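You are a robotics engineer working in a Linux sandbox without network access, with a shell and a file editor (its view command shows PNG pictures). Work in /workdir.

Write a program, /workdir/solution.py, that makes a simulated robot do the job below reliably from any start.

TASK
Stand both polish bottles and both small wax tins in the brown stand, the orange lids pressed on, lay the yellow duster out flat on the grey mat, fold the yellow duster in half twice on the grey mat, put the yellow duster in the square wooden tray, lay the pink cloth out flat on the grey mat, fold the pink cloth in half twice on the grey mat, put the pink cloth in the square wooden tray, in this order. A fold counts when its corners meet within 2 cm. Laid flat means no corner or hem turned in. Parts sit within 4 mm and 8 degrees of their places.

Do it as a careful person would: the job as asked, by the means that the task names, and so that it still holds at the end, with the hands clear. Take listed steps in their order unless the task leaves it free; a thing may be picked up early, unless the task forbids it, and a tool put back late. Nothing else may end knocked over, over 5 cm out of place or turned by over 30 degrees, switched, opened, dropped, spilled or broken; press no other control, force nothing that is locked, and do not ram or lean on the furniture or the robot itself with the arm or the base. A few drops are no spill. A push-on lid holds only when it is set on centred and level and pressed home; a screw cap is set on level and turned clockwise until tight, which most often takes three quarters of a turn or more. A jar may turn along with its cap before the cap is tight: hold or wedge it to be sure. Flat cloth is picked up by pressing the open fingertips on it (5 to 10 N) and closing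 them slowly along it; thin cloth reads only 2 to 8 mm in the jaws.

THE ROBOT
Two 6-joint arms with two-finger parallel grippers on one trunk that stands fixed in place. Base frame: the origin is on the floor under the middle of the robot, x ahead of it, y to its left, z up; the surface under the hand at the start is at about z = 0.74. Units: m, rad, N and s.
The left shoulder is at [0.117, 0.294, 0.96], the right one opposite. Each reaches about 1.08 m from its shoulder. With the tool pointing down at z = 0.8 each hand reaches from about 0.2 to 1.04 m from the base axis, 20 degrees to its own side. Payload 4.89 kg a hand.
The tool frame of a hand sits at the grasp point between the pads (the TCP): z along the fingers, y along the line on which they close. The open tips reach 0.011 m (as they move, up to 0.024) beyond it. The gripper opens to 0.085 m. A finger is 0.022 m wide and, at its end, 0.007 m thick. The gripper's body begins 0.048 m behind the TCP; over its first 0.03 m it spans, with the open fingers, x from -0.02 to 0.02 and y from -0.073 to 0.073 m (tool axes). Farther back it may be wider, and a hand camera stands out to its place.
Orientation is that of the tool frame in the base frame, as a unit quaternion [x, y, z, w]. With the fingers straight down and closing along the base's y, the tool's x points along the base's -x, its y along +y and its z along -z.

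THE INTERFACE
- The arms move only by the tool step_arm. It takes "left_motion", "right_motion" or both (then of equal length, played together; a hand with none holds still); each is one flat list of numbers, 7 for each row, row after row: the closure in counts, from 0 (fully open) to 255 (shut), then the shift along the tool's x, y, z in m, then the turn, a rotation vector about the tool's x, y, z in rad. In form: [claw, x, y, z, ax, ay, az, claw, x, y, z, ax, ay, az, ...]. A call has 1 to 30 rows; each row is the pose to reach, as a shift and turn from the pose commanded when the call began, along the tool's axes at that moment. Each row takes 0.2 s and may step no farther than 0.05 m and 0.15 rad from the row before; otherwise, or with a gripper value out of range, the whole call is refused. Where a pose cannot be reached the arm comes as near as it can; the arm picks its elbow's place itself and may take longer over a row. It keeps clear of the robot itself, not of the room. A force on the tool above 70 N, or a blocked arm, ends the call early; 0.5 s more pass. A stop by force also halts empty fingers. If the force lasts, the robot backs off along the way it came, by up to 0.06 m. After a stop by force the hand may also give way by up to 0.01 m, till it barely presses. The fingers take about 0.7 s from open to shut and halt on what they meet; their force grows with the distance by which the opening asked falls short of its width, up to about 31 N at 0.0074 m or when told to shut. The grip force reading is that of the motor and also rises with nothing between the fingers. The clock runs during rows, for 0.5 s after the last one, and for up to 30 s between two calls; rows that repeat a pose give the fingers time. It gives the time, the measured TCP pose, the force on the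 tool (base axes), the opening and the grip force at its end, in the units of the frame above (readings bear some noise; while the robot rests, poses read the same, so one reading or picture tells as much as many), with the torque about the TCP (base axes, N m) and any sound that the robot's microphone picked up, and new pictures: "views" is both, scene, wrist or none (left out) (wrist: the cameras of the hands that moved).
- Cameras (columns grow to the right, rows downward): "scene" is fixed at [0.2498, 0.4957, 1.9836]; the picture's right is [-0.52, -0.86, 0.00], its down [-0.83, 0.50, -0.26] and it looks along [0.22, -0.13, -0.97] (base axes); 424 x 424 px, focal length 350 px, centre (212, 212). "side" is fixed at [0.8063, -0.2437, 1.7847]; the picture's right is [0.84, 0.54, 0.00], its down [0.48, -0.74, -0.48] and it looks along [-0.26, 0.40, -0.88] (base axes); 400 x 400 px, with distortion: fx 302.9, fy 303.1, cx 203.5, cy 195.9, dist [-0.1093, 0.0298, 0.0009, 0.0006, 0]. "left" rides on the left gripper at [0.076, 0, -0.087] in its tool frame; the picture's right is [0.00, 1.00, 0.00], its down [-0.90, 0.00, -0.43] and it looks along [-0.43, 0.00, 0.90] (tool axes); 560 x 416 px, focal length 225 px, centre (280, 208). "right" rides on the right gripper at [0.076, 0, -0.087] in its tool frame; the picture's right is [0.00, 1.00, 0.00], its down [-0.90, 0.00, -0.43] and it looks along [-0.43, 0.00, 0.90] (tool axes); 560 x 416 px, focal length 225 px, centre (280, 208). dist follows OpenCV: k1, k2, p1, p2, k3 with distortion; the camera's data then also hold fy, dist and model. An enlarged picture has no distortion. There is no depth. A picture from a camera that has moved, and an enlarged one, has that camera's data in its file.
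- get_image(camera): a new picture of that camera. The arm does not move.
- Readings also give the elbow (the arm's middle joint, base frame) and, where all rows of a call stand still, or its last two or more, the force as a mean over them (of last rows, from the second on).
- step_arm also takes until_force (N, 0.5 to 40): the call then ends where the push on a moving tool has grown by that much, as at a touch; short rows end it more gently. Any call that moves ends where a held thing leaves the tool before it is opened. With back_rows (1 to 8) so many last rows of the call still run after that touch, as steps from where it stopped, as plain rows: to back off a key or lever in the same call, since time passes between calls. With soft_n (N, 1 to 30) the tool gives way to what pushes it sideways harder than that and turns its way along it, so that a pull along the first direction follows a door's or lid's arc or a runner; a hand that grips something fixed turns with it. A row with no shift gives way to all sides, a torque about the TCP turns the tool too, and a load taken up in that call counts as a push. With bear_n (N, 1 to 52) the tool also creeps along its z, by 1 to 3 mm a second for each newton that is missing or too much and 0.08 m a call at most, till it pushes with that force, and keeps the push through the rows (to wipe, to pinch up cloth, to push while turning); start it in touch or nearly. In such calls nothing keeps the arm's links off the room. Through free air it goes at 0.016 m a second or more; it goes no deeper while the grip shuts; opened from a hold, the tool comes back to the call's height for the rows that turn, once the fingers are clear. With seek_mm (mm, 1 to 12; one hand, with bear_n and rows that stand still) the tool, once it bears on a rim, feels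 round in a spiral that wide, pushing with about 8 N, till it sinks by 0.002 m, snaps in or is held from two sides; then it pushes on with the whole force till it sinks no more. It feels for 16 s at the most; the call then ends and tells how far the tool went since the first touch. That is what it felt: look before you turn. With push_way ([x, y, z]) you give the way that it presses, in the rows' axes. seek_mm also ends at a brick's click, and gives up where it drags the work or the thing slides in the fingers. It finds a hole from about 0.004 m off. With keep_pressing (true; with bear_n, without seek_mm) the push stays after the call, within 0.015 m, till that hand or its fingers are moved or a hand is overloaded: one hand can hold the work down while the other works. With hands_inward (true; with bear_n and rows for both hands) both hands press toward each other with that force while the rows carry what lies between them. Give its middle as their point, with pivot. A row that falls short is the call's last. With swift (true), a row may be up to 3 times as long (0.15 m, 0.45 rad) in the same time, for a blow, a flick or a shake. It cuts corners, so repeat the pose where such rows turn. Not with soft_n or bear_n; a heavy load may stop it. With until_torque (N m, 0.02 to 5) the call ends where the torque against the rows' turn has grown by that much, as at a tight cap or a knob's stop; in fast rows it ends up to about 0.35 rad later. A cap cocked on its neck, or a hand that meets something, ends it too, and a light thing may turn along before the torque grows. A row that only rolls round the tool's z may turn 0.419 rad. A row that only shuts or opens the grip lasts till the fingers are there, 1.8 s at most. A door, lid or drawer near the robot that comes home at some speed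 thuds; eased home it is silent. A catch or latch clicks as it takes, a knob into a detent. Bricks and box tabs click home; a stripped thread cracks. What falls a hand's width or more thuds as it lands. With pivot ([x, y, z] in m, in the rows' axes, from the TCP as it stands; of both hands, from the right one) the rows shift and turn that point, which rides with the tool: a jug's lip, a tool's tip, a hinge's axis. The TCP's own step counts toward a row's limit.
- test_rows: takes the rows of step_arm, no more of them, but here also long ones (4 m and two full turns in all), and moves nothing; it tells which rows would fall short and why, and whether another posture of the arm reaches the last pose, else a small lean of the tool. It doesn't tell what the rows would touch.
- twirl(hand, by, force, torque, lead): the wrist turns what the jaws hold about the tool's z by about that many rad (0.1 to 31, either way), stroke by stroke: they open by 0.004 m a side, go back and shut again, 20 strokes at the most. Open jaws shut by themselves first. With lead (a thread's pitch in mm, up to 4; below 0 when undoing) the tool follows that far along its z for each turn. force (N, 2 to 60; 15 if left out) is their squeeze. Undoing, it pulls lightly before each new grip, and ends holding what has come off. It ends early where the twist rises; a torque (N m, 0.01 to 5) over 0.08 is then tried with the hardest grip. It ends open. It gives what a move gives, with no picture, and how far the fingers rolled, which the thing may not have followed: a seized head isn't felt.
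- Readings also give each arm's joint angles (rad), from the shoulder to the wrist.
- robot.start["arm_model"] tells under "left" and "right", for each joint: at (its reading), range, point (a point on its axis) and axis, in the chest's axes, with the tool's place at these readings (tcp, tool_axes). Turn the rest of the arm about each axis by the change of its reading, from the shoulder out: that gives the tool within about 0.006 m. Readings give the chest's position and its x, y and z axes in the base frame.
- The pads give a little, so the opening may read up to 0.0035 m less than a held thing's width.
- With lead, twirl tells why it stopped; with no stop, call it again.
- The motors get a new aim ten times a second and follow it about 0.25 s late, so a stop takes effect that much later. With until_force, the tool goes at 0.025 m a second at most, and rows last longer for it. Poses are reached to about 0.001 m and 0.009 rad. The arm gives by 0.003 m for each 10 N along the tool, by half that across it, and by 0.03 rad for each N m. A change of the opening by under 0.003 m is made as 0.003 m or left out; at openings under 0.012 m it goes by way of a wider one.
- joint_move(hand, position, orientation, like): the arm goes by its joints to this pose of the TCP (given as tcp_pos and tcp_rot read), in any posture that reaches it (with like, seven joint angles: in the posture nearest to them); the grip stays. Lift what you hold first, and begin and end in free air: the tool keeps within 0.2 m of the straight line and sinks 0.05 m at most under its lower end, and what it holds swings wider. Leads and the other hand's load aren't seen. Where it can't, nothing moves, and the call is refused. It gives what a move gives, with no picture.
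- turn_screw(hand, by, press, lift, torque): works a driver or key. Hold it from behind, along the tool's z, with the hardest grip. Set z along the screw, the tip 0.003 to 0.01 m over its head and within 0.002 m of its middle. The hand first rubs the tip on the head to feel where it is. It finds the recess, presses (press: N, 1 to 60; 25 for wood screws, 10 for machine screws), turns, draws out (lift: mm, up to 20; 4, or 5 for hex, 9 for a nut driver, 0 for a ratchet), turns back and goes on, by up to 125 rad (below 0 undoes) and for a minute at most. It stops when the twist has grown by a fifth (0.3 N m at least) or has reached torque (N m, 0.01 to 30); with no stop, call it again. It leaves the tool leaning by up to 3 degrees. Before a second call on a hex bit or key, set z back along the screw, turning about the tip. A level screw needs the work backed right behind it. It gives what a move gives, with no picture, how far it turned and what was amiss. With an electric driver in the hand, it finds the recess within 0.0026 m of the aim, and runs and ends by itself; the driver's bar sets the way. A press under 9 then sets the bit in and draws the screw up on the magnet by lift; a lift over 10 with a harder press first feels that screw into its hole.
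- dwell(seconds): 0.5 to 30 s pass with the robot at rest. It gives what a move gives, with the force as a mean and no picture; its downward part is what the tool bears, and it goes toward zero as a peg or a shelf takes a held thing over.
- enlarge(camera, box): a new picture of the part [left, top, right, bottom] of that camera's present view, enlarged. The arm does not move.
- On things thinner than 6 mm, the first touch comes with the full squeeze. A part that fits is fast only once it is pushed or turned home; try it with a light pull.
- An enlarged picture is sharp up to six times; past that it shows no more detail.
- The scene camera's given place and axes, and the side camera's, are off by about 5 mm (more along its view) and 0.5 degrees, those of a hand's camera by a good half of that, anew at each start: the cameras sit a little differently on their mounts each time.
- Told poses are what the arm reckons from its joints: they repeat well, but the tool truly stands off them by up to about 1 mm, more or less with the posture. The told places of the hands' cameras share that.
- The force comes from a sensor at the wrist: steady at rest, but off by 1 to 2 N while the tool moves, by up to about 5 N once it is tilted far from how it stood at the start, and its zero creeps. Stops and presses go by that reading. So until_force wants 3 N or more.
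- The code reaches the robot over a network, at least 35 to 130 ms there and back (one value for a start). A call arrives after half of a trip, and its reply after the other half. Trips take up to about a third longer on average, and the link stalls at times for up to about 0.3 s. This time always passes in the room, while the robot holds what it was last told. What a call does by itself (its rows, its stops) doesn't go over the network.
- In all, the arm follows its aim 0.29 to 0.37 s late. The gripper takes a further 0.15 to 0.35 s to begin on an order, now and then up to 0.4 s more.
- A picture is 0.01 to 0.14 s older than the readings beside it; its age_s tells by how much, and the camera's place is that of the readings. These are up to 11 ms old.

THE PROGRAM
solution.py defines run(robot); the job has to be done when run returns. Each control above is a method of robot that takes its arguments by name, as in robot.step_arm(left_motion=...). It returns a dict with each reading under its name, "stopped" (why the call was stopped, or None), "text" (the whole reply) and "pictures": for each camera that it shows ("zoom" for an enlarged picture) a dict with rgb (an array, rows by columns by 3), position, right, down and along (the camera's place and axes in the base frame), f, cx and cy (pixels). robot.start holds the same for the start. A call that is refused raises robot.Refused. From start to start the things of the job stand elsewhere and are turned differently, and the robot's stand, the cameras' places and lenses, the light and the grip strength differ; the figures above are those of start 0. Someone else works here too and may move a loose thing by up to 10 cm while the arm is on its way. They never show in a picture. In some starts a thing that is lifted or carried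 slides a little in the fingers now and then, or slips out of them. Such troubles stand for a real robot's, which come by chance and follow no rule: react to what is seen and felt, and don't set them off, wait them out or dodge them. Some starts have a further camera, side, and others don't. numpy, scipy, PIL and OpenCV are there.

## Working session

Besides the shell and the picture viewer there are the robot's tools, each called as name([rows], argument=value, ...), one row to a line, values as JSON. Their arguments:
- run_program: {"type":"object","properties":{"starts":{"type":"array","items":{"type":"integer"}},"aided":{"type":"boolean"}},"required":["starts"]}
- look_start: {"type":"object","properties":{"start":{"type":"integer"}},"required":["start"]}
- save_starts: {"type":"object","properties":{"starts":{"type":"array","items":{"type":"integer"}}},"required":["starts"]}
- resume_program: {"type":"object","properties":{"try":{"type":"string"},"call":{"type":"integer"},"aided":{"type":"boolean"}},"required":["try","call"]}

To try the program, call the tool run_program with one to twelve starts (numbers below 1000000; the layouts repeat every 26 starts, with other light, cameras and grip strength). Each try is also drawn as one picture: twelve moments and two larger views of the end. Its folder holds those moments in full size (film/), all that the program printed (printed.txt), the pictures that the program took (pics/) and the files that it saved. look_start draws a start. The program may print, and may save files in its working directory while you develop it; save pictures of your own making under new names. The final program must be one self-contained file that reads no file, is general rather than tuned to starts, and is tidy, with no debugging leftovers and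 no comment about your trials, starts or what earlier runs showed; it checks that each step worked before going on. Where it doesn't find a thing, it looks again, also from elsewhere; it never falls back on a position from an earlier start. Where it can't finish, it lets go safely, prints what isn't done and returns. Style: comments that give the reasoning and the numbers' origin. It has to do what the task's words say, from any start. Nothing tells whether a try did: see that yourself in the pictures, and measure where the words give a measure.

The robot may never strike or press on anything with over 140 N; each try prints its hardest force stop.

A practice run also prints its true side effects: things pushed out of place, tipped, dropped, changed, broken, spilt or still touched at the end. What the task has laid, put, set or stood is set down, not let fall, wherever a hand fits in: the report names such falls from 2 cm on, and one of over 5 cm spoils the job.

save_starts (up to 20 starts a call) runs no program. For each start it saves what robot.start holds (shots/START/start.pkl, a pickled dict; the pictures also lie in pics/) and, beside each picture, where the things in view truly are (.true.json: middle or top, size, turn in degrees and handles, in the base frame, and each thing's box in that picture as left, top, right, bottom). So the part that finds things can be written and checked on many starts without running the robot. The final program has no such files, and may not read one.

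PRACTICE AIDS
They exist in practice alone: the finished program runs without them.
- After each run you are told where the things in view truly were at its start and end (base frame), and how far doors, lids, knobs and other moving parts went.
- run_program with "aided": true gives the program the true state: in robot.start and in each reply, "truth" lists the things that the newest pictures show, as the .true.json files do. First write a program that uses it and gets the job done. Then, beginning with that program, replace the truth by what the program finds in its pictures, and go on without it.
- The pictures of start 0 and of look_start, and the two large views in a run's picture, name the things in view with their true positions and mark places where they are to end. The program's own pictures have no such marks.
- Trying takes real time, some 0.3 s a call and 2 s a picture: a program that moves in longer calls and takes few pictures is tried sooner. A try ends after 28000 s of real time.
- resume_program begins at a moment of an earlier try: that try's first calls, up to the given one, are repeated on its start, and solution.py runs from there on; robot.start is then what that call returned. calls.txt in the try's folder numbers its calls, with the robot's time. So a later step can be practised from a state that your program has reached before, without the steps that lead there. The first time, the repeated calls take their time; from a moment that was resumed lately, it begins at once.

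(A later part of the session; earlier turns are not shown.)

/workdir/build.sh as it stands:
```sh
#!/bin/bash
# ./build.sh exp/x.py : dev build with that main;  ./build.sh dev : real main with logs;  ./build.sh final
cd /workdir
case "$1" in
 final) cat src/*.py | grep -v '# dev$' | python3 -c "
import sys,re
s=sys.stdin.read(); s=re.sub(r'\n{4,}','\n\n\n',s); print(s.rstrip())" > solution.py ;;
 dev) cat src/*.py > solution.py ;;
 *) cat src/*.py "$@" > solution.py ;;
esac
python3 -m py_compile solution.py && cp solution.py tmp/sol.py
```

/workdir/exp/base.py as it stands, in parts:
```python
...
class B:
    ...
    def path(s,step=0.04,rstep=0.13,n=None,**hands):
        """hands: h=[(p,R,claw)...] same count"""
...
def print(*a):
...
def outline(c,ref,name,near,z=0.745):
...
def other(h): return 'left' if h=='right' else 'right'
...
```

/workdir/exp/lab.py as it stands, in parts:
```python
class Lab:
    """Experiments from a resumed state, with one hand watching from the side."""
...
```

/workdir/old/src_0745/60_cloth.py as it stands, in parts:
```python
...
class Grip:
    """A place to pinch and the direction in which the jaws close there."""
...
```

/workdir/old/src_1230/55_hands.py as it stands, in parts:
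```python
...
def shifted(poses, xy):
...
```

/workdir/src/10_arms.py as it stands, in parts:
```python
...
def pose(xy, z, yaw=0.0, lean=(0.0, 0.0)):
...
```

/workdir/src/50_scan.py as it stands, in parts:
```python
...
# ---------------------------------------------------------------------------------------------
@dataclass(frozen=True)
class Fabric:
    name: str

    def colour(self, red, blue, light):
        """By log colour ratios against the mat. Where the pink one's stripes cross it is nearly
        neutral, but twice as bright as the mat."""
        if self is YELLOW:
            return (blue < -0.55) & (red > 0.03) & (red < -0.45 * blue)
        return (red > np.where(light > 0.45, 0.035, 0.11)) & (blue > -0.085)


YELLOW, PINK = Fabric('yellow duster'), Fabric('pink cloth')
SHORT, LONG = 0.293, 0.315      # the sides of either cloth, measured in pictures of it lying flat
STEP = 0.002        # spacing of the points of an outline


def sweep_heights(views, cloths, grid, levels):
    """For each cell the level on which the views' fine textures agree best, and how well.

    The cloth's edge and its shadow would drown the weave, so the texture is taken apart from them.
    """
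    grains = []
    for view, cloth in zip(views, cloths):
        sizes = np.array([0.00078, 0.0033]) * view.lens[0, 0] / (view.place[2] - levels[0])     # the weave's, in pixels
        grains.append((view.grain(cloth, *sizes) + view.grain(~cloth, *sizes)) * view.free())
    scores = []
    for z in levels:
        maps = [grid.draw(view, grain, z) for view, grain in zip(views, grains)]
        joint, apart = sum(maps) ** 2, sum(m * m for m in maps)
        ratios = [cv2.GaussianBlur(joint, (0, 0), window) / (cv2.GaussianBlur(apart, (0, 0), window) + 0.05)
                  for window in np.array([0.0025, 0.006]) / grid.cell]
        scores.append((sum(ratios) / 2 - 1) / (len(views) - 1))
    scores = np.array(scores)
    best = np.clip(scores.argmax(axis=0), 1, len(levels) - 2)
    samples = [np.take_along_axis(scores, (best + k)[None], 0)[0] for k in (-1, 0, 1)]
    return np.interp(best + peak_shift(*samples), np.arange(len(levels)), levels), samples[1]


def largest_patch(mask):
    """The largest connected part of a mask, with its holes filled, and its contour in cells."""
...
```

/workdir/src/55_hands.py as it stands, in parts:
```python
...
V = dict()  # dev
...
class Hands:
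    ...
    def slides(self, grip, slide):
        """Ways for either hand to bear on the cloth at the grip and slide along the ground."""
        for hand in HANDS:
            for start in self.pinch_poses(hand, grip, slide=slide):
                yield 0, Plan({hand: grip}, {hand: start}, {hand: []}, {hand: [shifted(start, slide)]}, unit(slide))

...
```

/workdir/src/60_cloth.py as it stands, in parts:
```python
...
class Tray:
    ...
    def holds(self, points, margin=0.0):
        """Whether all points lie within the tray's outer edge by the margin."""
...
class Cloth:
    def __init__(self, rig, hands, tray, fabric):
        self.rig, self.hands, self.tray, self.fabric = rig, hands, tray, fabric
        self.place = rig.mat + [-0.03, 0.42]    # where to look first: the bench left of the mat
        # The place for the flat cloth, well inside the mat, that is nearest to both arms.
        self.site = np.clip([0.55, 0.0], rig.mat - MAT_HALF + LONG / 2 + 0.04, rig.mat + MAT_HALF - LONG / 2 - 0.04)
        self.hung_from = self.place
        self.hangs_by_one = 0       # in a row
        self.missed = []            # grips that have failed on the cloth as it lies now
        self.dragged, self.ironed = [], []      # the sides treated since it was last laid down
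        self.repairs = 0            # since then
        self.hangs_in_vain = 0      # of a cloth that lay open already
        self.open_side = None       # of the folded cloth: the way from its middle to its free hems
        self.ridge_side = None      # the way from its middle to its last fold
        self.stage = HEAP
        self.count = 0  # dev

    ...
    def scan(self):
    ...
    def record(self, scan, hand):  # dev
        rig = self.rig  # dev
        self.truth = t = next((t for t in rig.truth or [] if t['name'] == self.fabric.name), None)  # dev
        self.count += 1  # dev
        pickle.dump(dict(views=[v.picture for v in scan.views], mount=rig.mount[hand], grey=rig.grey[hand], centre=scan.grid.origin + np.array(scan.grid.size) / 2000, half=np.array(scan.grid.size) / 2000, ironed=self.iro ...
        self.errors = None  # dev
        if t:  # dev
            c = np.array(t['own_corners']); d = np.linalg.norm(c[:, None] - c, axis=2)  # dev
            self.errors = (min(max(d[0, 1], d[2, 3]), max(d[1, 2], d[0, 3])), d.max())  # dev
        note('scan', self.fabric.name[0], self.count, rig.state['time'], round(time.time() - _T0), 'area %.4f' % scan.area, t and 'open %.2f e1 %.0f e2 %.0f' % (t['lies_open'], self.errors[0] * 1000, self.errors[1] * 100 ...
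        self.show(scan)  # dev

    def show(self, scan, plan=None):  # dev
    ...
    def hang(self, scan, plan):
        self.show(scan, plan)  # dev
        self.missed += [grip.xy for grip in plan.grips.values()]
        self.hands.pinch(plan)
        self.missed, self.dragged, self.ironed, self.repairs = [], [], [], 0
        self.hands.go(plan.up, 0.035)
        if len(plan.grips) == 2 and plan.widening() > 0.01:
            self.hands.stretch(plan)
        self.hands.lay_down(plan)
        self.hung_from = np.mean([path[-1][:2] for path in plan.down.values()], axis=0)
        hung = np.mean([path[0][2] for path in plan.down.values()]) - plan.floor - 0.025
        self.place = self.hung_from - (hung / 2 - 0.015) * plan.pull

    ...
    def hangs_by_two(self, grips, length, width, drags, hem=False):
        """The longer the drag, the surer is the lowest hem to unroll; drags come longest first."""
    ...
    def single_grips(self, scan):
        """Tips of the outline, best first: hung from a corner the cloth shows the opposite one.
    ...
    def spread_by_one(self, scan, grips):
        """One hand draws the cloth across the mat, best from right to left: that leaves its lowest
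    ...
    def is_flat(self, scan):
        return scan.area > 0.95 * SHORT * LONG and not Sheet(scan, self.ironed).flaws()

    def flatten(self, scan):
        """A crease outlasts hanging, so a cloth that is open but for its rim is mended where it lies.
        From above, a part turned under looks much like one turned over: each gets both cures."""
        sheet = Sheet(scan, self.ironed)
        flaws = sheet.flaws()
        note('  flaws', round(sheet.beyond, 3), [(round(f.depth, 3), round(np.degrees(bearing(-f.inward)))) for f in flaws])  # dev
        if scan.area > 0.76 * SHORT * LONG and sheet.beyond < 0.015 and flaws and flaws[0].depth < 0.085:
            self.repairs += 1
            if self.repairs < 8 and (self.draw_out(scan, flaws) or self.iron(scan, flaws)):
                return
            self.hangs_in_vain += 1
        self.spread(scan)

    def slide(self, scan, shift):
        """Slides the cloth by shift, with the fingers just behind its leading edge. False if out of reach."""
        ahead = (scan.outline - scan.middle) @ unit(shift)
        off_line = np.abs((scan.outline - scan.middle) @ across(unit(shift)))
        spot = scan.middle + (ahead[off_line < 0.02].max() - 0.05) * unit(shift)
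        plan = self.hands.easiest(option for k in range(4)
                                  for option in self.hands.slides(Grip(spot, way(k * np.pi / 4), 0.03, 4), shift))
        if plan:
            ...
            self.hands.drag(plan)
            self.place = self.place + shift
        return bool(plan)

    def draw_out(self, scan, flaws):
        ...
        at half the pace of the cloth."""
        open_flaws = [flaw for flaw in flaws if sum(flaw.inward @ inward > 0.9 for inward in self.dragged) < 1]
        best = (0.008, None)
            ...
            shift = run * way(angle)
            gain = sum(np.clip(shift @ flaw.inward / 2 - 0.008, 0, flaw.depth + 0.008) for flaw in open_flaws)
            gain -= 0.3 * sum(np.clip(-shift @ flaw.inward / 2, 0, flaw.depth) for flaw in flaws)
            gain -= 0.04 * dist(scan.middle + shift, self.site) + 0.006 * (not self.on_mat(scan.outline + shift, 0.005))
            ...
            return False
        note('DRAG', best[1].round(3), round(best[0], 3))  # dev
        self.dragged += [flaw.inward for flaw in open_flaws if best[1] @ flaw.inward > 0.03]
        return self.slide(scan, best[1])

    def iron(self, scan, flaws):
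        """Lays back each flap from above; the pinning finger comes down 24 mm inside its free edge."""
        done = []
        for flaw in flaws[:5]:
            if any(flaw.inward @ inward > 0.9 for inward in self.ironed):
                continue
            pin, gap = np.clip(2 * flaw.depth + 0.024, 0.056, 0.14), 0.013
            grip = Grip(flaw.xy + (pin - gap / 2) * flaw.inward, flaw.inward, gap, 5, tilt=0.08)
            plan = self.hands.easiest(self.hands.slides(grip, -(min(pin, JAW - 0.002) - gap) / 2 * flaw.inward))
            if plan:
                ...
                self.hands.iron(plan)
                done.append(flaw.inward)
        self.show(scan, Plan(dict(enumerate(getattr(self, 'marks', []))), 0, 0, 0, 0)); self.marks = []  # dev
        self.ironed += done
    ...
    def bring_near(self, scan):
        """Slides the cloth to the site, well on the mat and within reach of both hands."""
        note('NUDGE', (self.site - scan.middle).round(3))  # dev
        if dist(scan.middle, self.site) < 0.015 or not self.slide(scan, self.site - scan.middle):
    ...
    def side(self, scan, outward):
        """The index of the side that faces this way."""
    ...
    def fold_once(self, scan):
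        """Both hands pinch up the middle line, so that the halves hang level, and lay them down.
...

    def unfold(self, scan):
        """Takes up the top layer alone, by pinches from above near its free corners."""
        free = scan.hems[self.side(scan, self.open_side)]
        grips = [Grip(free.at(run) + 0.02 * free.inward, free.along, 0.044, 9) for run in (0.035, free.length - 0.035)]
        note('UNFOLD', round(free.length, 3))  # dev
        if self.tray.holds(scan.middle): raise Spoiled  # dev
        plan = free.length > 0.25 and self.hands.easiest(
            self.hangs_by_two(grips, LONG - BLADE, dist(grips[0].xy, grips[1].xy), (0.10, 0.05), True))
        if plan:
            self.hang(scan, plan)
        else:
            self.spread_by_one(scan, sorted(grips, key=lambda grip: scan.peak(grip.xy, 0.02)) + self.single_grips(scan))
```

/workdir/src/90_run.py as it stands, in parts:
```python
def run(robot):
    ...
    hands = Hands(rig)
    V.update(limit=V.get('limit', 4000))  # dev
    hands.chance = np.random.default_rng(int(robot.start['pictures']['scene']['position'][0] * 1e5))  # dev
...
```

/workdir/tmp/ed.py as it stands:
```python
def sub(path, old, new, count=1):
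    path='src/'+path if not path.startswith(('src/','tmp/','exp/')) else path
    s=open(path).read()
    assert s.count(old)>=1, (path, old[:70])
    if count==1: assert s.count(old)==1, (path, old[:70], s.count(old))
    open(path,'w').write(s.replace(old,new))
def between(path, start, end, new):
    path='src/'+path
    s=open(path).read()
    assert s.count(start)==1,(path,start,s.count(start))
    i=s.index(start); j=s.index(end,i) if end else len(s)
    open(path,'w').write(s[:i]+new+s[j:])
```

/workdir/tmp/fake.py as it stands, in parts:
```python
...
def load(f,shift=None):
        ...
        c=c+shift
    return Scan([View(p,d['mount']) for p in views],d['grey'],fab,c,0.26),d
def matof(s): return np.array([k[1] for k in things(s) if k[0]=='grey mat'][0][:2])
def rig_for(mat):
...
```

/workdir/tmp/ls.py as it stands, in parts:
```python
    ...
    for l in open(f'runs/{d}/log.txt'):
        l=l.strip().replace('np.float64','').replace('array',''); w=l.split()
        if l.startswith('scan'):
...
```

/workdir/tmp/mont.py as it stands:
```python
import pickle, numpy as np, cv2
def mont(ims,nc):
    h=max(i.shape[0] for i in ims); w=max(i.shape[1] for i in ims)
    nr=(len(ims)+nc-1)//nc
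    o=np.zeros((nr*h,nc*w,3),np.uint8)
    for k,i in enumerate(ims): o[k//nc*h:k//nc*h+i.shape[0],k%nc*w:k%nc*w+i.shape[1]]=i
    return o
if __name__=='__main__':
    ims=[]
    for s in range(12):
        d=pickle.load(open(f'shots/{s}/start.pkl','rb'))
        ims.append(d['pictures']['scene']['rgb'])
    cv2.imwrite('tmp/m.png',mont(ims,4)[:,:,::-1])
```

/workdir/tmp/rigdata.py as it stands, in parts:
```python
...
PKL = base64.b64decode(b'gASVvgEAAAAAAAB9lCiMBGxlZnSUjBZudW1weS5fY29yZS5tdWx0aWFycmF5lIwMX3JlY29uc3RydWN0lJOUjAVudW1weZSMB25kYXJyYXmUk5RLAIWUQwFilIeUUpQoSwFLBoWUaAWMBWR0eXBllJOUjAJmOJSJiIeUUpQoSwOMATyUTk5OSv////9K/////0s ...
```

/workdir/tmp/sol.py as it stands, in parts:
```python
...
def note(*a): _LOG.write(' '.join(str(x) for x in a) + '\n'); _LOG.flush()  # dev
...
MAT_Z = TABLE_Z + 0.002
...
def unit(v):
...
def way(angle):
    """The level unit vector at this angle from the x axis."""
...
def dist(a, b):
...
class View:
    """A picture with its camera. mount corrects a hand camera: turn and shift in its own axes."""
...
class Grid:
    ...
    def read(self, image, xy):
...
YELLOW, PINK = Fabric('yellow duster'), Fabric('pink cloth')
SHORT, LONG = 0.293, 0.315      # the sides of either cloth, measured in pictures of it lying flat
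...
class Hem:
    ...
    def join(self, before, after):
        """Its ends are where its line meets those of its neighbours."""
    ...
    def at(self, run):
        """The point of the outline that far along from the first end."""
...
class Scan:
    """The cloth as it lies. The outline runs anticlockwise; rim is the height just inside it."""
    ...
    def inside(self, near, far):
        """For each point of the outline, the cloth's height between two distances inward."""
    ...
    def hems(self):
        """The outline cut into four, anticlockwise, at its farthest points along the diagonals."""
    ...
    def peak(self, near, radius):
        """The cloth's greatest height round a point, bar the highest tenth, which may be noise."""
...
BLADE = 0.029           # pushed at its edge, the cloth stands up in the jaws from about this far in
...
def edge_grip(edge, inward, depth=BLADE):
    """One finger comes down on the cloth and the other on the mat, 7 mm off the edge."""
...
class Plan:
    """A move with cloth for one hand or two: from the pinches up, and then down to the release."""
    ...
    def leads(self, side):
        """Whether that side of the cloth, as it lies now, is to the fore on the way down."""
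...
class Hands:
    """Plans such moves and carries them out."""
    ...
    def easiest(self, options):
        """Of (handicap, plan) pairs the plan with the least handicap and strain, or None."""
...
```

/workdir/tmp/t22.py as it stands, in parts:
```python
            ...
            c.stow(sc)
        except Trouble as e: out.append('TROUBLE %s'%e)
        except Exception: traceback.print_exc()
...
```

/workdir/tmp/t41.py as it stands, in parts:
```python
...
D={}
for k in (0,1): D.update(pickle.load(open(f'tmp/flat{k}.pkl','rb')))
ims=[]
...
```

```bash
cd /workdir; python3 - <<'E'
import sys; sys.path.insert(0,'tmp')
from ed import *
between('60_cloth.py','    def unfold(self, scan):',None,'''    def unfold(self, scan):
        """Takes the cloth by its free hems, where a pinch catches one layer alone."""
        free = scan.hems[self.side(scan, self.open_side)]
        grips = [edge_grip(free.at(run), free.inward, BLADE + 0.004) for run in (0.02, free.length - 0.02)]
        note('UNFOLD', round(free.length, 3))  # dev
        if self.tray.holds(scan.middle): raise Spoiled  # dev
        plan = free.length > 0.25 and self.hands.easiest(
            (handicap + 1.5 * plan.leads(free.inward), plan)
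            for handicap, plan in self.hangs_by_two(grips, LONG - BLADE, dist(grips[0].xy, grips[1].xy), (0.10, 0.05), True))
        if plan:
            self.hang(scan, plan)
        else:
            self.spread_by_one(scan, sorted(grips, key=lambda grip: scan.peak(grip.xy, 0.02)) + self.single_grips(scan))
''')
sub('tmp/fake.py',"return Scan([View(p,d['mount']) for p in views],d['grey'],fab,c,0.26),d","return Scan([View(p,d['mount']) for p in views],d['grey'],fab,c,d.get('half',0.26),d.get('floor',MAT_Z)),d")
sub('tmp/ls.py',"'NUDGE',","'NUDGE','IRON',")
E
./build.sh dev; cat > tmp/t42.py <<'E'
from fake import *
import traceback,random
out=[]
sol.note=lambda *a: out.append(' '.join(map(str,a))) if not str(a[0]).startswith(('  bear','  shut','  lifted','  laid','  ironed','  stretch','  !!')) else None
D={}
k=int(sys.argv[1]); D.update(pickle.load(open(f'tmp/flat{k}.pkl','rb')))
keys=sorted(f for f in D if f.startswith('024')); random.seed(int(sys.argv[2])); random.shuffle(keys)
for f in keys[:int(sys.argv[3])]:
    s,t,hung,mat=D[f]; s.band=s.inside(0.008,0.024)
    rig=rig_for(mat); tray=Tray(rig); tray.middle,tray.along=mat+[0.18,-0.415],way(1.5)
    h=Hands(rig); c=Cloth(rig,h,tray,YELLOW); c.place=s.middle; c.hung_from=hung; out.clear(); T=time.time()
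    try:
        for i in range(4):
            if c.is_flat(s): c.fold_once(s); break
            c.flatten(s)
            if any(x.startswith(('PAIR','ONE')) for x in out): break
    except Trouble as e: out.append('TROUBLE %s'%e)
    except Exception: traceback.print_exc()
    print(f,t['lies_open'],mat,(s.middle-mat).round(2),' | '.join(x.strip().replace('array','').replace('np.float64','') for x in out if not x.startswith('  plans') or 'inf' in x),'%.1fs'%(time.time()-T))
E
PYTHONPATH=$PYTHONPATH:tmp python3 tmp/t42.py 0 1 12 | cut -c1-520
```

```text
024_start36/scan_y31 0.84 [0.556 0.454] [ 0.06 -0.06] flaws 0.005 [(0.066, -155), (0.049, -165), (0.039, -179), (0.037, -171), (0.024, -58)] | DRAG [0.085 0.085] 0.16 | flaws 0.005 [(0.066, -155), (0.049, -165), (0.039, -179), (0.037, -171), (0.024, -58)] | DRAG [0.   0.12] 0.026 | flaws 0.005 [(0.066, -155), (0.049, -165), (0.039, -179), (0.037, -171), (0.024, -58)] | IRON 0.066 -155 ['left'] | IRON 0.049 -165 ['right'] | IRON 0.039 -179 ['left'] | IRON 0.037 -171 ['left'] | IRON 0.024 -58 ['left'] | flaws 0.005 [
024_start34/scan_y13 0.81 [0.656 0.454] [ 0.06 -0.02] flaws 0.001 [(0.051, -22), (0.05, 12), (0.04, -114), (0.038, -18), (0.029, 143), (0.014, 62)] | DRAG [-0.12  0.  ] 0.148 | flaws 0.001 [(0.051, -22), (0.05, 12), (0.04, -114), (0.038, -18), (0.029, 143), (0.014, 62)] | DRAG [0.046 0.111] 0.018 | flaws 0.001 [(0.051, -22), (0.05, 12), (0.04, -114), (0.038, -18), (0.029, 143), (0.014, 62)] | IRON 0.051 -22 ['left'] | IRON 0.05 12 ['left'] | IRON 0.04 -114 ['left'] | IRON 0.038 -18 ['left'] | IRON 0.029 143 ['left'
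024_start36/scan_y19 0.9 [0.556 0.454] [-0.   -0.06] flaws 0.005 [(0.038, -1), (0.036, -8), (0.035, 2), (0.035, -1), (0.033, 6)] | DRAG [-0.111  0.046] 0.213 | flaws 0.005 [(0.038, -1), (0.036, -8), (0.035, 2), (0.035, -1), (0.033, 6)] | IRON 0.038 -1 ['left'] | IRON 0.036 -8 ['right'] | IRON 0.035 2 ['left'] | IRON 0.035 -1 ['left'] | IRON 0.033 6 ['left'] | flaws 0.005 [(0.04, 163), (0.037, 180), (0.036, 179), (0.033, -179)] | DRAG [0.12 0.  ] 0.173 | flaws 0.005 [(0.04, 163), (0.037, 180), (0.036, 179), (0.033, 
024_start44/scan_y15 0.9 [0.708 0.354] [-0.08  0.07] flaws 0.001 [(0.038, -77), (0.033, -119), (0.031, -88), (0.027, -99), (0.024, -96)] | DRAG [0.111 0.046] 0.084 | flaws 0.001 [(0.038, -77), (0.033, -119), (0.031, -88), (0.027, -99), (0.024, -96)] | IRON 0.038 -77 ['left'] | IRON 0.033 -119 ['left'] | IRON 0.031 -88 ['left'] | IRON 0.027 -99 ['left'] | IRON 0.024 -96 ['left'] | flaws 0.001 [(0.035, 91), (0.027, 87), (0.026, 79), (0.025, 79), (0.016, -72)] | DRAG [-0.   -0.12] 0.139 | flaws 0.001 [(0.035, 91), (0.
024_start28/scan_y09 0.85 [0.556 0.506] [ 0.05 -0.04] flaws 0.003 [(0.049, -21), (0.043, -1), (0.038, 15), (0.037, 21), (0.016, -109), (0.012, 164)] | DRAG [-0.12  0.  ] 0.178 | flaws 0.003 [(0.049, -21), (0.043, -1), (0.038, 15), (0.037, 21), (0.016, -109), (0.012, 164)] | DRAG [-0.034  0.083] 0.017 | flaws 0.003 [(0.049, -21), (0.043, -1), (0.038, 15), (0.037, 21), (0.016, -109), (0.012, 164)] | IRON 0.049 -21 ['left'] | IRON 0.043 -1 ['left'] | IRON 0.038 15 ['left'] | IRON 0.037 21 ['left'] | IRON 0.016 -109 ['
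024_start29/scan_y23 0.97 [0.608 0.354] [ 0.01 -0.05] flaws 0.002 [(0.031, -133), (0.015, -60), (0.013, 63)] | DRAG [0.046 0.111] 0.051 | flaws 0.002 [(0.031, -133), (0.015, -60), (0.013, 63)] | DRAG [-0.065 -0.027] 0.008 | flaws 0.002 [(0.031, -133), (0.015, -60), (0.013, 63)] | IRON 0.031 -133 ['left'] | IRON 0.015 -60 ['left'] | IRON 0.013 63 ['left'] | flaws 0.002 [(0.031, -133)] | PAIR 0.43 False 0.23 [-1.  0.] plain 0.38 0.9s
024_start34/scan_y15 0.84 [0.656 0.454] [ 0.06 -0.04] flaws 0.002 [(0.062, 45), (0.043, 146), (0.039, -153), (0.025, -165), (0.025, -178), (0.015, 105)] | DRAG [ 0.064 -0.064] 0.087 | flaws 0.002 [(0.062, 45), (0.043, 146), (0.039, -153), (0.025, -165), (0.025, -178), (0.015, 105)] | DRAG [-0.111 -0.046] 0.009 | flaws 0.002 [(0.062, 45), (0.043, 146), (0.039, -153), (0.025, -165), (0.025, -178), (0.015, 105)] | IRON 0.062 45 ['left'] | IRON 0.043 146 ['left'] | IRON 0.039 -153 ['left'] | IRON 0.025 -165 ['left'] | 
024_start28/scan_y20 0.8 [0.556 0.506] [ 0.06 -0.09] flaws 0.005 [(0.066, -167), (0.061, 169), (0.058, 179), (0.057, -170), (0.056, -180), (0.014, -89)] | DRAG [0.085 0.085] 0.194 | flaws 0.005 [(0.066, -167), (0.061, 169), (0.058, 179), (0.057, -170), (0.056, -180), (0.014, -89)] | IRON 0.066 -167 ['right'] | IRON 0.061 169 ['left'] | IRON 0.058 179 ['left'] | IRON 0.057 -170 ['left'] | IRON 0.056 -180 ['left'] | flaws 0.002 [(0.062, 11), (0.058, 5), (0.057, -7), (0.055, 4), (0.054, -20)] | DRAG [-0.12  0.  ] 0.24
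024_start28/scan_y22 0.76 [0.556 0.506] [ 0.08 -0.08] flaws 0.003 [(0.072, -166), (0.071, 175), (0.063, -177), (0.063, -172), (0.062, -169), (0.037, -9), (0.017, 0)] | plans 0 inf | plans 0 inf | plans 0 inf | plans 0 inf | plans 0 inf | plans 0 inf | plans 0 inf | plans 0 inf | ONE ['left'] [0. 1.] 0.042 0.7 False 1.2s
024_start53/scan_y17 0.76 [0.756 0.206] [ 0.04 -0.04] flaws 0.007 [(0.078, 109), (0.07, 83), (0.068, 75), (0.023, 159), (0.017, -118)] | PAIR 0.71 True 0.25 [1. 0.] plain 0.39 0.7s
024_start59/scan_y14 0.85 [0.656 0.006] [ 0.05 -0.01] flaws 0.008 [(0.066, -126), (0.044, -101), (0.034, -87), (0.024, -82), (0.015, 51)] | DRAG [0.046 0.111] 0.162 | flaws 0.008 [(0.066, -126), (0.044, -101), (0.034, -87), (0.024, -82), (0.015, 51)] | DRAG [-0.12  0.  ] 0.008 | flaws 0.008 [(0.066, -126), (0.044, -101), (0.034, -87), (0.024, -82), (0.015, 51)] | IRON 0.066 -126 ['left'] | IRON 0.044 -101 ['left'] | IRON 0.034 -87 ['left'] | IRON 0.024 -82 ['right'] | IRON 0.015 51 ['left'] | flaws 0.007 [(0.062, -
024_start59/scan_y22 0.88 [0.656 0.006] [ 0.05 -0.02] flaws 0.002 [(0.048, 0), (0.045, 21), (0.041, 1), (0.022, -13), (0.018, 124)] | DRAG [-0.12  0.  ] 0.173 | flaws 0.002 [(0.048, 0), (0.045, 21), (0.041, 1), (0.022, -13), (0.018, 124)] | DRAG [-0.   -0.07] 0.012 | flaws 0.002 [(0.048, 0), (0.045, 21), (0.041, 1), (0.022, -13), (0.018, 124)] | IRON 0.048 0 ['left'] | IRON 0.045 21 ['right'] | IRON 0.041 1 ['left'] | IRON 0.022 -13 ['left'] | IRON 0.018 124 ['right'] | flaws 0.002 [(0.048, 0), (0.045, 21), (0.041,
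```

```bash
cd /workdir; python3 - <<'E'
import sys; sys.path.insert(0,'tmp')
from ed import *
between('50_scan.py','@dataclass\nclass Flaw:',None,'''@dataclass
class Flaw:
    """A place where a flat cloth would reach, and how far inward of it the cloth really begins."""
    xy: np.ndarray
    inward: np.ndarray
    depth: float
    offset: np.ndarray      # from the cloth's middle

    def among(self, treated):
        """Whether it has been treated before and has not got much better since."""
        same = [old for old in treated if old.inward @ self.inward > 0.8 and dist(old.offset, self.offset) < 0.06]
        return bool(same) and self.depth > min(old.depth for old in same) - 0.009


class Sheet:
    """The rectangle that the cloth would cover if all of it lay flat.

    Where the cloth is short, either of two opposite sides could be the one that is turned in. A
    true hem lies lower than a fold, and a side that has been ironed in vain is likelier a true hem.
    """

    def __init__(self, scan, ironed=()):
        self.scan = scan
        trust = 1 / (1 + (np.maximum(scan.band, 0) / 0.007) ** 2)
        trust *= 1 + 0.35 * np.any([scan.inward @ flaw.inward > 0.9 for flaw in ironed], axis=0)
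        best = -np.inf
        sides = np.array([SHORT, LONG])
        for hem, half, anchor in itertools.product(scan.hems, (sides / 2, sides[::-1] / 2), np.ndindex(2, 2)):
            axes = np.array([hem.along, hem.inward])
            local = scan.outline @ axes.T
            low, high = np.percentile(local, [6, 94], axis=0)
            middle = np.where(anchor, high - half, low + half)
            out = (np.abs(local - middle) - half).max(axis=1)
            score = trust @ np.exp(-(out / 0.004) ** 2) - 2 * np.sum(out > 0.007)
            if score > best:
                best, self.axes, self.half, self.middle, self.beyond = score, axes, half, middle @ axes, out.max()

    def clip(self, xy, margin):
        return self.middle + np.clip(self.axes @ (xy - self.middle), margin - self.half, self.half - margin) @ self.axes

    def flaws(self, ironed):
        """Deepest first, 7 cm apart. A corner that is turned in is short by 14 mm or more, a hem
        by 20 mm. One that has been ironed may still curl up, and be short by up to 15 mm."""
        runs = np.linspace(-1, 1, 13)
        spots = {(a, b) for run in runs for end in (-1, 1) for a, b in ((run, end), (end, run))}
        found = []
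        for spot in sorted(spots):
            xy = self.middle + (self.half * spot) @ self.axes
            edge = self.scan.outline[np.argmin(np.linalg.norm(self.scan.outline - xy, axis=1))]
            flaw = Flaw(xy, unit(edge - xy), dist(edge, xy), xy - self.middle)
            limit = 0.0155 if any(dist(old.offset, flaw.offset) < 0.05 for old in ironed) else 0.012
            if flaw.depth > limit and not self.scan.grid.read(self.scan.mask, xy):
                found.append(flaw)
        flaws = []
        for flaw in sorted(found, key=lambda flaw: -flaw.depth):
            if all(dist(flaw.xy + flaw.depth * flaw.inward, other.xy + other.depth * other.inward) > 0.07 for other in flaws):
                flaws.append(flaw)
        return flaws
''')
sub('60_cloth.py',"not Sheet(scan, self.ironed).flaws()","not Sheet(scan).flaws(self.ironed)")
sub('60_cloth.py','''        sheet = Sheet(scan, self.ironed)
        flaws = sheet.flaws()
        note(''','''        sheet = Sheet(scan)
        if all(flaw.among(self.ironed) for flaw in sheet.flaws(self.ironed)):
            sheet = Sheet(scan, self.ironed)
        flaws = sheet.flaws(self.ironed)
        note(''')
sub('60_cloth.py',"self.iron(scan, flaws)):","self.iron(sheet, flaws)):")
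sub('60_cloth.py',"[flaw for flaw in flaws if sum(flaw.inward @ inward > 0.9 for inward in self.dragged) < 1]","[flaw for flaw in flaws if not flaw.among(self.dragged)]")
sub('60_cloth.py','''            gain = sum(np.clip(shift @ flaw.inward / 2 - 0.008, 0, flaw.depth + 0.008) for flaw in open_flaws)
''','''            gain = sum(np.clip(shift @ flaw.inward / 2 - 0.008, 0, flaw.depth + 0.008) * (way(angle) @ flaw.inward)
                       for flaw in open_flaws)
''')
sub('60_cloth.py',"self.dragged += [flaw.inward for flaw in open_flaws if best[1] @ flaw.inward > 0.03]","self.dragged += [flaw for flaw in open_flaws if best[1] @ flaw.inward > 0.03]")
sub('60_cloth.py',"def iron(self, scan, flaws):","def iron(self, sheet, flaws):")
sub('60_cloth.py','''        for flaw in flaws[:5]:
            if any(flaw.inward @ inward > 0.9 for inward in self.ironed):
                continue
            pin, gap = np.clip(2 * flaw.depth + 0.024, 0.056, 0.14), 0.013
            grip = Grip(flaw.xy + (pin - gap / 2) * flaw.inward, flaw.inward, gap, 5, tilt=0.08)
''','''        for flaw in [flaw for flaw in flaws if not flaw.among(self.ironed)][:5]:
            pin, gap = flaw.depth + np.clip(flaw.depth, 0.018, 0.04) + 0.024, 0.013
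            grip = Grip(sheet.clip(flaw.xy + (pin - gap / 2) * flaw.inward, 0.016), flaw.inward, gap, 5, tilt=0.08)
''')
sub('60_cloth.py',"done.append(flaw.inward)","done.append(flaw)")
sub('60_cloth.py',"self.show(scan, Plan(dict","self.show(sheet.scan, Plan(dict")
sub('60_cloth.py',"ironed=self.ironed, ","")
sub('60_cloth.py',"# the sides treated since","# the flaws treated since")
sub('60_cloth.py','''                self.hangs_by_one = 0
                return
''','''                self.hangs_by_one = 0
                return
        if tried and dist(scan.middle, self.site) > 0.05 and not self.slid:
            self.slid = True
            note('NUDGE', (self.site - scan.middle).round(3))  # dev
            if self.slide(scan, self.site - scan.middle):
                return
''')
sub('60_cloth.py',"        self.repairs = 0            # since then\n","        self.repairs, self.slid = 0, False      # since then\n")
sub('60_cloth.py',"self.missed, self.dragged, self.ironed, self.repairs = [], [], [], 0","self.missed, self.dragged, self.ironed, self.repairs, self.slid = [], [], [], 0, False")
sub('60_cloth.py',"            self.place = self.place + shift\n","            self.place, self.hung_from = self.place + shift, self.hung_from + shift\n")
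sub('90_run.py',"V.get('limit', 4000)","V.get('limit', 4500)")
E
./build.sh dev; export PYTHONPATH=$PYTHONPATH:tmp; python3 tmp/t42.py 1 1 14 | cut -c1-420 | sed 's/flaws [^|]*| //2g'; python3 tmp/t22.py 0 2 6 8 13 24 | cut -c1-600
```

```text
024_start44/scan_y24 0.76 [0.708 0.354] [ 0.05 -0.07] flaws 0.003 [(0.08, 13), (0.079, -9), (0.071, 12), (0.062, 20), (0.022, -125)] | plans 0 inf | PAIR 0.25 False 0.24 [-1.  0.] plain 0.38 1.3s
024_start32/scan_y13 0.85 [0.708 0.402] [ 0.03 -0.05] flaws 0.001 [(0.049, -116), (0.042, -53), (0.041, -86), (0.036, -79), (0.018, 67), (0.015, 0)] | DRAG [-0.046  0.111] 0.154 | IRON 0.049 -116 ['left'] | IRON 0.042 -53 ['left'] | IRON 0.041 -86 ['left'] | IRON 0.036 -79 ['left'] | IRON 0.018 67 ['left'] | flaws 0.001 [
024_start29/scan_y04 0.83 [0.608 0.354] [-0.12 -0.05] flaws 0.003 [(0.073, 169), (0.062, -100), (0.047, 175), (0.024, -122), (0.014, -62)] | DRAG [0.111 0.046] 0.11 | DRAG [0.   0.07] 0.013 | IRON 0.073 169 ['right'] | IRON 0.062 -100 ['left'] | 
024_start36/scan_y32 0.78 [0.556 0.454] [-0.07 -0.05] flaws 0.001 [(0.064, 180), (0.062, 172), (0.054, 123), (0.018, -91), (0.013, 17)] | DRAG [0.12 0.  ] 0.11 | DRAG [0.027 0.065] 0.01 | IRON 0.064 180 ['right'] | IRON 0.062 172 ['right'] | IRON 0.054
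024_start28/scan_y10 0.89 [0.556 0.506] [ 0.06 -0.06] flaws 0.005 [(0.036, 149), (0.036, -164), (0.031, -178), (0.03, 179)] | DRAG [ 0.083 -0.034] 0.107 | IRON 0.036 149 ['left'] | IRON 0.036 -164 ['left'] | IRON 0.031 -178 ['left'] | IRON 0.03 179 ['left'] | plans 0 inf | pl
024_start32/scan_y23 0.89 [0.708 0.402] [ 0.05 -0.04] flaws 0.002 [(0.057, -155), (0.036, -170), (0.029, 148), (0.024, -172), (0.014, -81)] | DRAG [0.09 0.  ] 0.106 | DRAG [0.   0.07] 0.011 | IRON 0.057 -155 ['left'] | IRON 0.036 -170 ['left'] 
024_start29/scan_y16 0.96 [0.608 0.354] [ 0.01 -0.08] flaws 0.001 [(0.034, -46), (0.013, 51)] | DRAG [-0.111  0.046] 0.039 | IRON 0.034 -46 ['right'] | IRON 0.013 51 ['left'] | PAIR 0.72 True 0.27 [-1.  0.] plain 0.39 0.7s
024_start28/scan_y21 0.8 [0.556 0.506] [ 0.07 -0.06] flaws 0.005 [(0.058, -170), (0.055, -177), (0.053, 180), (0.05, -177), (0.05, 175), (0.018, 2)] | DRAG [0.083 0.034] 0.141 | IRON 0.058 -170 ['left'] | IRON 0.055 -177 ['left'] | IRON 0.053 180 ['left'] | IRON 0.05 -177 ['left'] | IRON 0.05 175 ['left'] | flaws 0.005 [
024_start53/scan_y16 0.76 [0.756 0.206] [ 0.05 -0.05] flaws 0.005 [(0.066, -16), (0.06, -1), (0.045, -58), (0.035, 92), (0.032, 101), (0.015, -156), (0.013, -79), (0.013, 104)] | PAIR 0.28 False 0.23 [-1.  0.] plain 0.38 1.2s
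024_start36/scan_y34 0.79 [0.556 0.454] [ 0.07 -0.06] flaws 0.002 [(0.052, -85), (0.052, -172), (0.042, 142), (0.038, -100), (0.037, -83), (0.03, -175), (0.019, 179)] | DRAG [0.046 0.111] 0.139 | IRON 0.052 -85 ['left'] | IRON 0.052 -172 ['left'] | IRON 0.042 142 ['left'] | IRON 0.038 -100 ['left'] | IRO
024_start44/scan_y12 0.97 [0.708 0.354] [-0.06 -0.07] flaws 0.004 [(0.019, 179), (0.018, -162)] | DRAG [0.07 0.  ] 0.047 | IRON 0.019 179 ['right'] | IRON 0.018 -162 ['left'] | PAIR 1.06 True 0.27 [1. 0.] plain 0.39 1.0s
024_start36/scan_y20 0.9 [0.556 0.454] [-0.   -0.06] flaws 0.004 [(0.039, -1), (0.036, -1), (0.035, 0), (0.035, -3), (0.012, 137)] | DRAG [-0.12  0.  ] 0.168 | IRON 0.039 -1 ['left'] | IRON 0.036 -1 ['left'] | IRON 0.035 0 ['left'] | IRON 0.035 -3 ['right'] | IRON 0.012 137 ['left'] | flaws 0.004 [(0.039, -1), (0.036, -1), (0.035, 0), (0.
024_start59/scan_y25 0.85 [0.656 0.006] [ 0.03 -0.04] flaws 0.004 [(0.048, -9), (0.048, 8), (0.046, 20), (0.045, 1), (0.026, 139)] | DRAG [-0.12  0.  ] 0.19 | IRON 0.048 -9 ['right'] | IRON 0.048 8 ['right'] | IRON 0.046 20 ['right'] | IRON 0.045 1 ['right'] | IRON 0.026 139 ['right'] | flaws 0.004 [(0.048, -9), (0.048, 8), (0.046, 20), (0
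024_start36/scan_y24 0.89 [0.556 0.454] [ 0.07 -0.07] flaws 0.002 [(0.03, 169), (0.027, 168), (0.027, -135), (0.025, 45), (0.02, 179)] | DRAG [0.07 0.  ] 0.071 | IRON 0.03 169 ['left'] | IRON 0.027 168 ['left'] | IRON 0.027 -135 ['left'] | IRON 0.025 45 ['left'] | IRON 0.02 179 ['left'] | flaws 0.002 [(0.037, 29), (0.024, -9), (0.019, 
== 0 [0.605 0.405]
   plans 192 0.86 | FOLD1 0.004 0.243 span 0.284 [1. 0.] -0.05 [([0., 0.]), ([-0.,  0.])] | plans 12 0.01 | FOLD2 0.013 0.036 0.11 [-0. -1.] -0.0 ['left'] [([0., 0.])] | onmat True [-0.05 -0.11] | plans 16 0.19 | STOW [0.07 1.  ] 0.31 flip 0.132 [ 0. -0.] [[0.0, 0.0], [0.0, 0.0]] 0.9s
== 2 [0.555 0.505]
   plans 192 0.28 | FOLD1 0.004 0.243 span 0.284 [1. 0.] -0.05 [([0., 0.]), ([-0.,  0.])] | plans 6 0.16 | FOLD2 0.013 0.036 0.11 [-0. -1.] -0.0 ['left'] [([0., 0.])] | onmat True [-0.01 -0.11] | plans 16 0.4 | STOW [0.07 1.  ] 0.31 flip 0.132 [ 0. -0.] [[0.0, 0.0], [0.0, 0.0]] 0.9s
== 6 [0.705 0.405]
   plans 192 0.9 | FOLD1 0.0 0.254 span 0.262 [0. 1.] -0.05 [([0., 0.]), ([0., 0.])] | plans 8 0.15 | FOLD2 0.013 0.036 0.11 [-1.  0.] -0.0 ['left'] [([0., 0.])] | onmat True [-0.13 -0.12] | plans 16 0.55 | STOW [ 1.   -0.07] -0.45 flip 0.132 [-0.  0.] [[0.0, 0.0], [0.33, 0.1]] 1.0s
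== 8 [0.655 0.455]
   plans 192 0.24 | FOLD1 0.004 0.243 span 0.284 [1. 0.] -0.05 [([0., 0.]), ([-0.,  0.])] | plans 8 0.13 | FOLD2 0.02 0.036 0.11 [-0. -1.] 0.0 ['left'] [([ 0., -0.])] | onmat True [-0.1  -0.11] | plans 16 0.46 | STOW [0.07 1.  ] 0.31 flip 0.132 [ 0. -0.] [[0.0, 0.0], [0.16, 0.08]] 1.1s
== 13 [0.855 0.005]
   plans 288 0.86 | FOLD1 0.004 0.243 span 0.284 [1. 0.] -0.05 [([0., 0.]), ([-0.,  0.])] | plans 14 0.07 | FOLD2 0.02 0.036 0.11 [0. 1.] -0.0 ['right'] [([0.11, 0.  ])] | onmat True [-0.15 -0.02] | plans 8 0.37 | STOW [0.07 1.  ] -0.45 plain 0.132 [0. 0.] [[0.33, -0.08], [0.32, -0.01]] 1.2s
== 24 [0.555 0.455]
   plans 192 0.43 | FOLD1 0.0 0.254 span 0.262 [1. 0.] 1.52 [([0., 0.]), ([0., 0.])] | plans 6 0.0 | FOLD2 0.013 0.036 0.11 [-0. -1.] -0.0 ['left'] [([0., 0.])] | onmat True [-0.01 -0.11] | plans 16 0.22 | STOW [0.07 1.  ] 0.31 flip 0.132 [ 0. -0.] [[0.0, 0.0], [0.0, 0.0]] 1.1s
```

```bash
cd /workdir; python3 - <<'E'
import sys; sys.path.insert(0,'tmp')
from ed import *
sub('55_hands.py',"                yield 0, Plan({hand: grip}, {hand: start}, {hand: []}, {hand: [shifted(start, slide)]}, unit(slide))",
"""                yield 0.6 * dist(self.rig.pose(hand)[:3], start[:3]), Plan(
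                    {hand: grip}, {hand: start}, {hand: []}, {hand: [shifted(start, slide)]}, unit(slide))""")
E
cat > exp/e3.py <<'E'


def run(robot):
    L = Lab(robot, PKL, YELLOW, (0.55, 0.365)); rig, hands, c = L.rig, L.hands, L.c
    V.update(limit=330)
    L.tray.middle = rig.mat + [0.18, -0.415]
    c.locate = lambda: note('LOCATE')
    try:
        c.run()
    except Trouble as e:
        note('FAILED', e)
E
cat tmp/mkd.py; python3 tmp/mkd.py 024_start29 exp/e3.py
```

```text
"""mkd.py run_dir exp/x.py : builds solution.py from src + lab + rig data + x"""
import sys,subprocess,pickle,base64
raw=open(f'runs/{sys.argv[1]}/rig.pkl','rb').read()
open('tmp/rigdata.py','w').write('\nimport base64\nPKL = base64.b64decode(%r)\n'%base64.b64encode(raw))
subprocess.run(['./build.sh','exp/lab.py','tmp/rigdata.py',sys.argv[2]])
```

resume_program(try="024_start29", call=313, aided=true)

```text
start 29: the program ran to its end; ended at 738 s after 93 calls; force stops 0; side effects: none; picture: runs/029_start29/film.png
truly, at the start (base frame, m): small wax tin middle [0.399, -0.076, 0.758], turned 14.0 degrees; polish bottle middle [0.44, -0.148, 0.783], turned -51.0 degrees; small wax tin middle [0.496, -0.044, 0.758], turned -74.0 degrees; polish bottle middle [0.378, 0.015, 0.783], turned -159.0 degrees; orange tin lid middle [0.344, -0.177, 0.747], turned -64.0 degrees; orange tin lid middle [0.494, 0.054, 0.747], turned -16.0 degrees; yellow duster middle [0.465, 0.808, 0.759], its own corners [[0.449, 0.692, 0.742], [0.496, 0.772, 0.741], [0.451, 0.917, 0.759], [0.423, 0.727, 0.76]], 19% lying open; grey mat top [0.605, 0.355, 0.742], turned -90.0 degrees; cloth tray top [0.776, -0.075, 0.747], turned -86.0 degrees; pink cloth middle [0.734, 0.73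, 0.763], its own corners [[0.707, 0.823, 0.741], [0.712, 0.777, 0.741], [0.723, 0.674, 0.783], [0.68, 0.757, 0.741]], 24% lying open; brown polish stand middle [0.59, -0.056, 0.755], turned -90.0 degrees
truly, at the end (base frame, m): small wax tin middle [0.592, 0.035, 0.772], turned 11.0 degrees; polish bottle middle [0.59, -0.156, 0.797], turned -49.0 degrees; small wax tin middle [0.592, -0.034, 0.772], turned -29.0 degrees; polish bottle middle [0.591, -0.097, 0.797], turned -160.0 degrees; orange tin lid middle [0.592, 0.035, 0.786], turned -62.0 degrees; orange tin lid middle [0.592, -0.034, 0.786], turned -24.0 degrees; yellow duster middle [0.563, 0.302, 0.745], its own corners [[0.514, 0.135, 0.743], [0.479, 0.159, 0.751], [0.5, 0.471, 0.743], [0.502, 0.449, 0.744]], 54% lying open; grey mat top [0.605, 0.355, 0.742], turned -90.0 degrees; cloth tray top [0.776, -0.075, 0.747], turned -86.0 degrees; pink cloth middle [0.734, 0.73, 0.763], its own corners [[0.707, 0.823, 0.741], [0.712, 0.777, 0.741], [0.723, 0.674, 0.783], [0.68, 0.757, 0.741]], 24% lying open; brown polish stand middle [0.591, -0.056, 0.755], turned -90.0 degrees; square wooden tray middle [0.776, -0.075, 0.757], turned -86.0 degrees
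```

```bash
cd /workdir; cut -c1-250 runs/029_start29/log.txt; python3 tmp/sv.py 7 0.55 b 029_start29
```

```text
LOCATE
scan y 1 586.6 13 area 0.0911 open 0.98 e1 293 e2 419 [0.88, 0.87, 0.35, 0.0, 0.01] [[0.682, 0.202, 0.756], [0.422, 0.231, 0.768], [0.407, 0.518, 0.752], [0.7, 0.509, 0.743]]
  flaws 0.002 [(0.029, -152)]
DRAG [0.083 0.034] 0.032
  plans 8 0.25
scan y 2 609.5 49 area 0.0916 open 0.99 e1 293 e2 420 [0.86, 0.91, 0.89, 0.0, 0.02] [[0.762, 0.235, 0.756], [0.503, 0.265, 0.768], [0.486, 0.551, 0.748], [0.779, 0.544, 0.743]]
  flaws 0.004 [(0.028, -152)]
  plans 4 0.43
IRON 0.028 -152 ['left']
scan y 3 634.4 93 area 0.0915 open 1.00 e1 293 e2 420 [0.95, 0.74, 0.85, 0.05] [[0.762, 0.235, 0.756], [0.493, 0.256, 0.767], [0.486, 0.551, 0.749], [0.779, 0.544, 0.743]]
  flaws 0.004 [(0.02, -148)]
DRAG [0.083 0.034] 0.019
  plans 8 0.25
scan y 4 657.5 123 area 0.0917 open 0.98 e1 294 e2 421 [0.81, 0.88, 0.87, 0.02] [[0.845, 0.268, 0.756], [0.575, 0.289, 0.768], [0.567, 0.584, 0.749], [0.861, 0.577, 0.743]]
  flaws 0.003 [(0.02, -147)]
  plans 0 inf
  plans 0 inf
  plans 0 inf
  plans 0 inf
  plans 144 1.27
PAIR 0.37 False 0.27 [-1.  0.] plain 0.43
  bear 669.0 [(0.742, 4.02), (0.742, 4.4)]
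  shut 672.0 [(0.7433, 6.71, 0.0024), (0.7438, 6.31, 0.002)]
  lifted 673.6 [(0.0024, 37.5), (0.002, 37.7)]
  stretch 680.4 0.28553970175181953 0.004460298248180503 [(array([ 0.1, -2.6,  0.1]), 0.0024), (array([-0.1,  1.7,  0.6]), 0.0017)]
  laid 686.0 [0.0024, 0.0017]
scan y 5 708.4 258 area 0.0906 open 0.99 e1 290 e2 419 [0.88, 0.7, 0.28, 0.95] [[0.638, 0.136, 0.756], [0.361, 0.143, 0.753], [0.36, 0.449, 0.743], [0.65, 0.445, 0.743]]
  plans 240 0.41
FOLD1 0.0 0.241 span 0.289 [1. 0.] -0.02 [array([0., 0.]), array([0., 0.])]
  bear 719.6 [(0.7424, 4.6), (0.7428, 4.64)]
  shut 727.0 [(0.7437, 6.03, 0.0024), (0.7444, 6.04, 0.002)]
  lifted 728.5 [(0.0024, 37.1), (0.002, 16.6)]
  laid 735.0 [0.0024, 0.002]
FAILED the yellow duster is not folded
```

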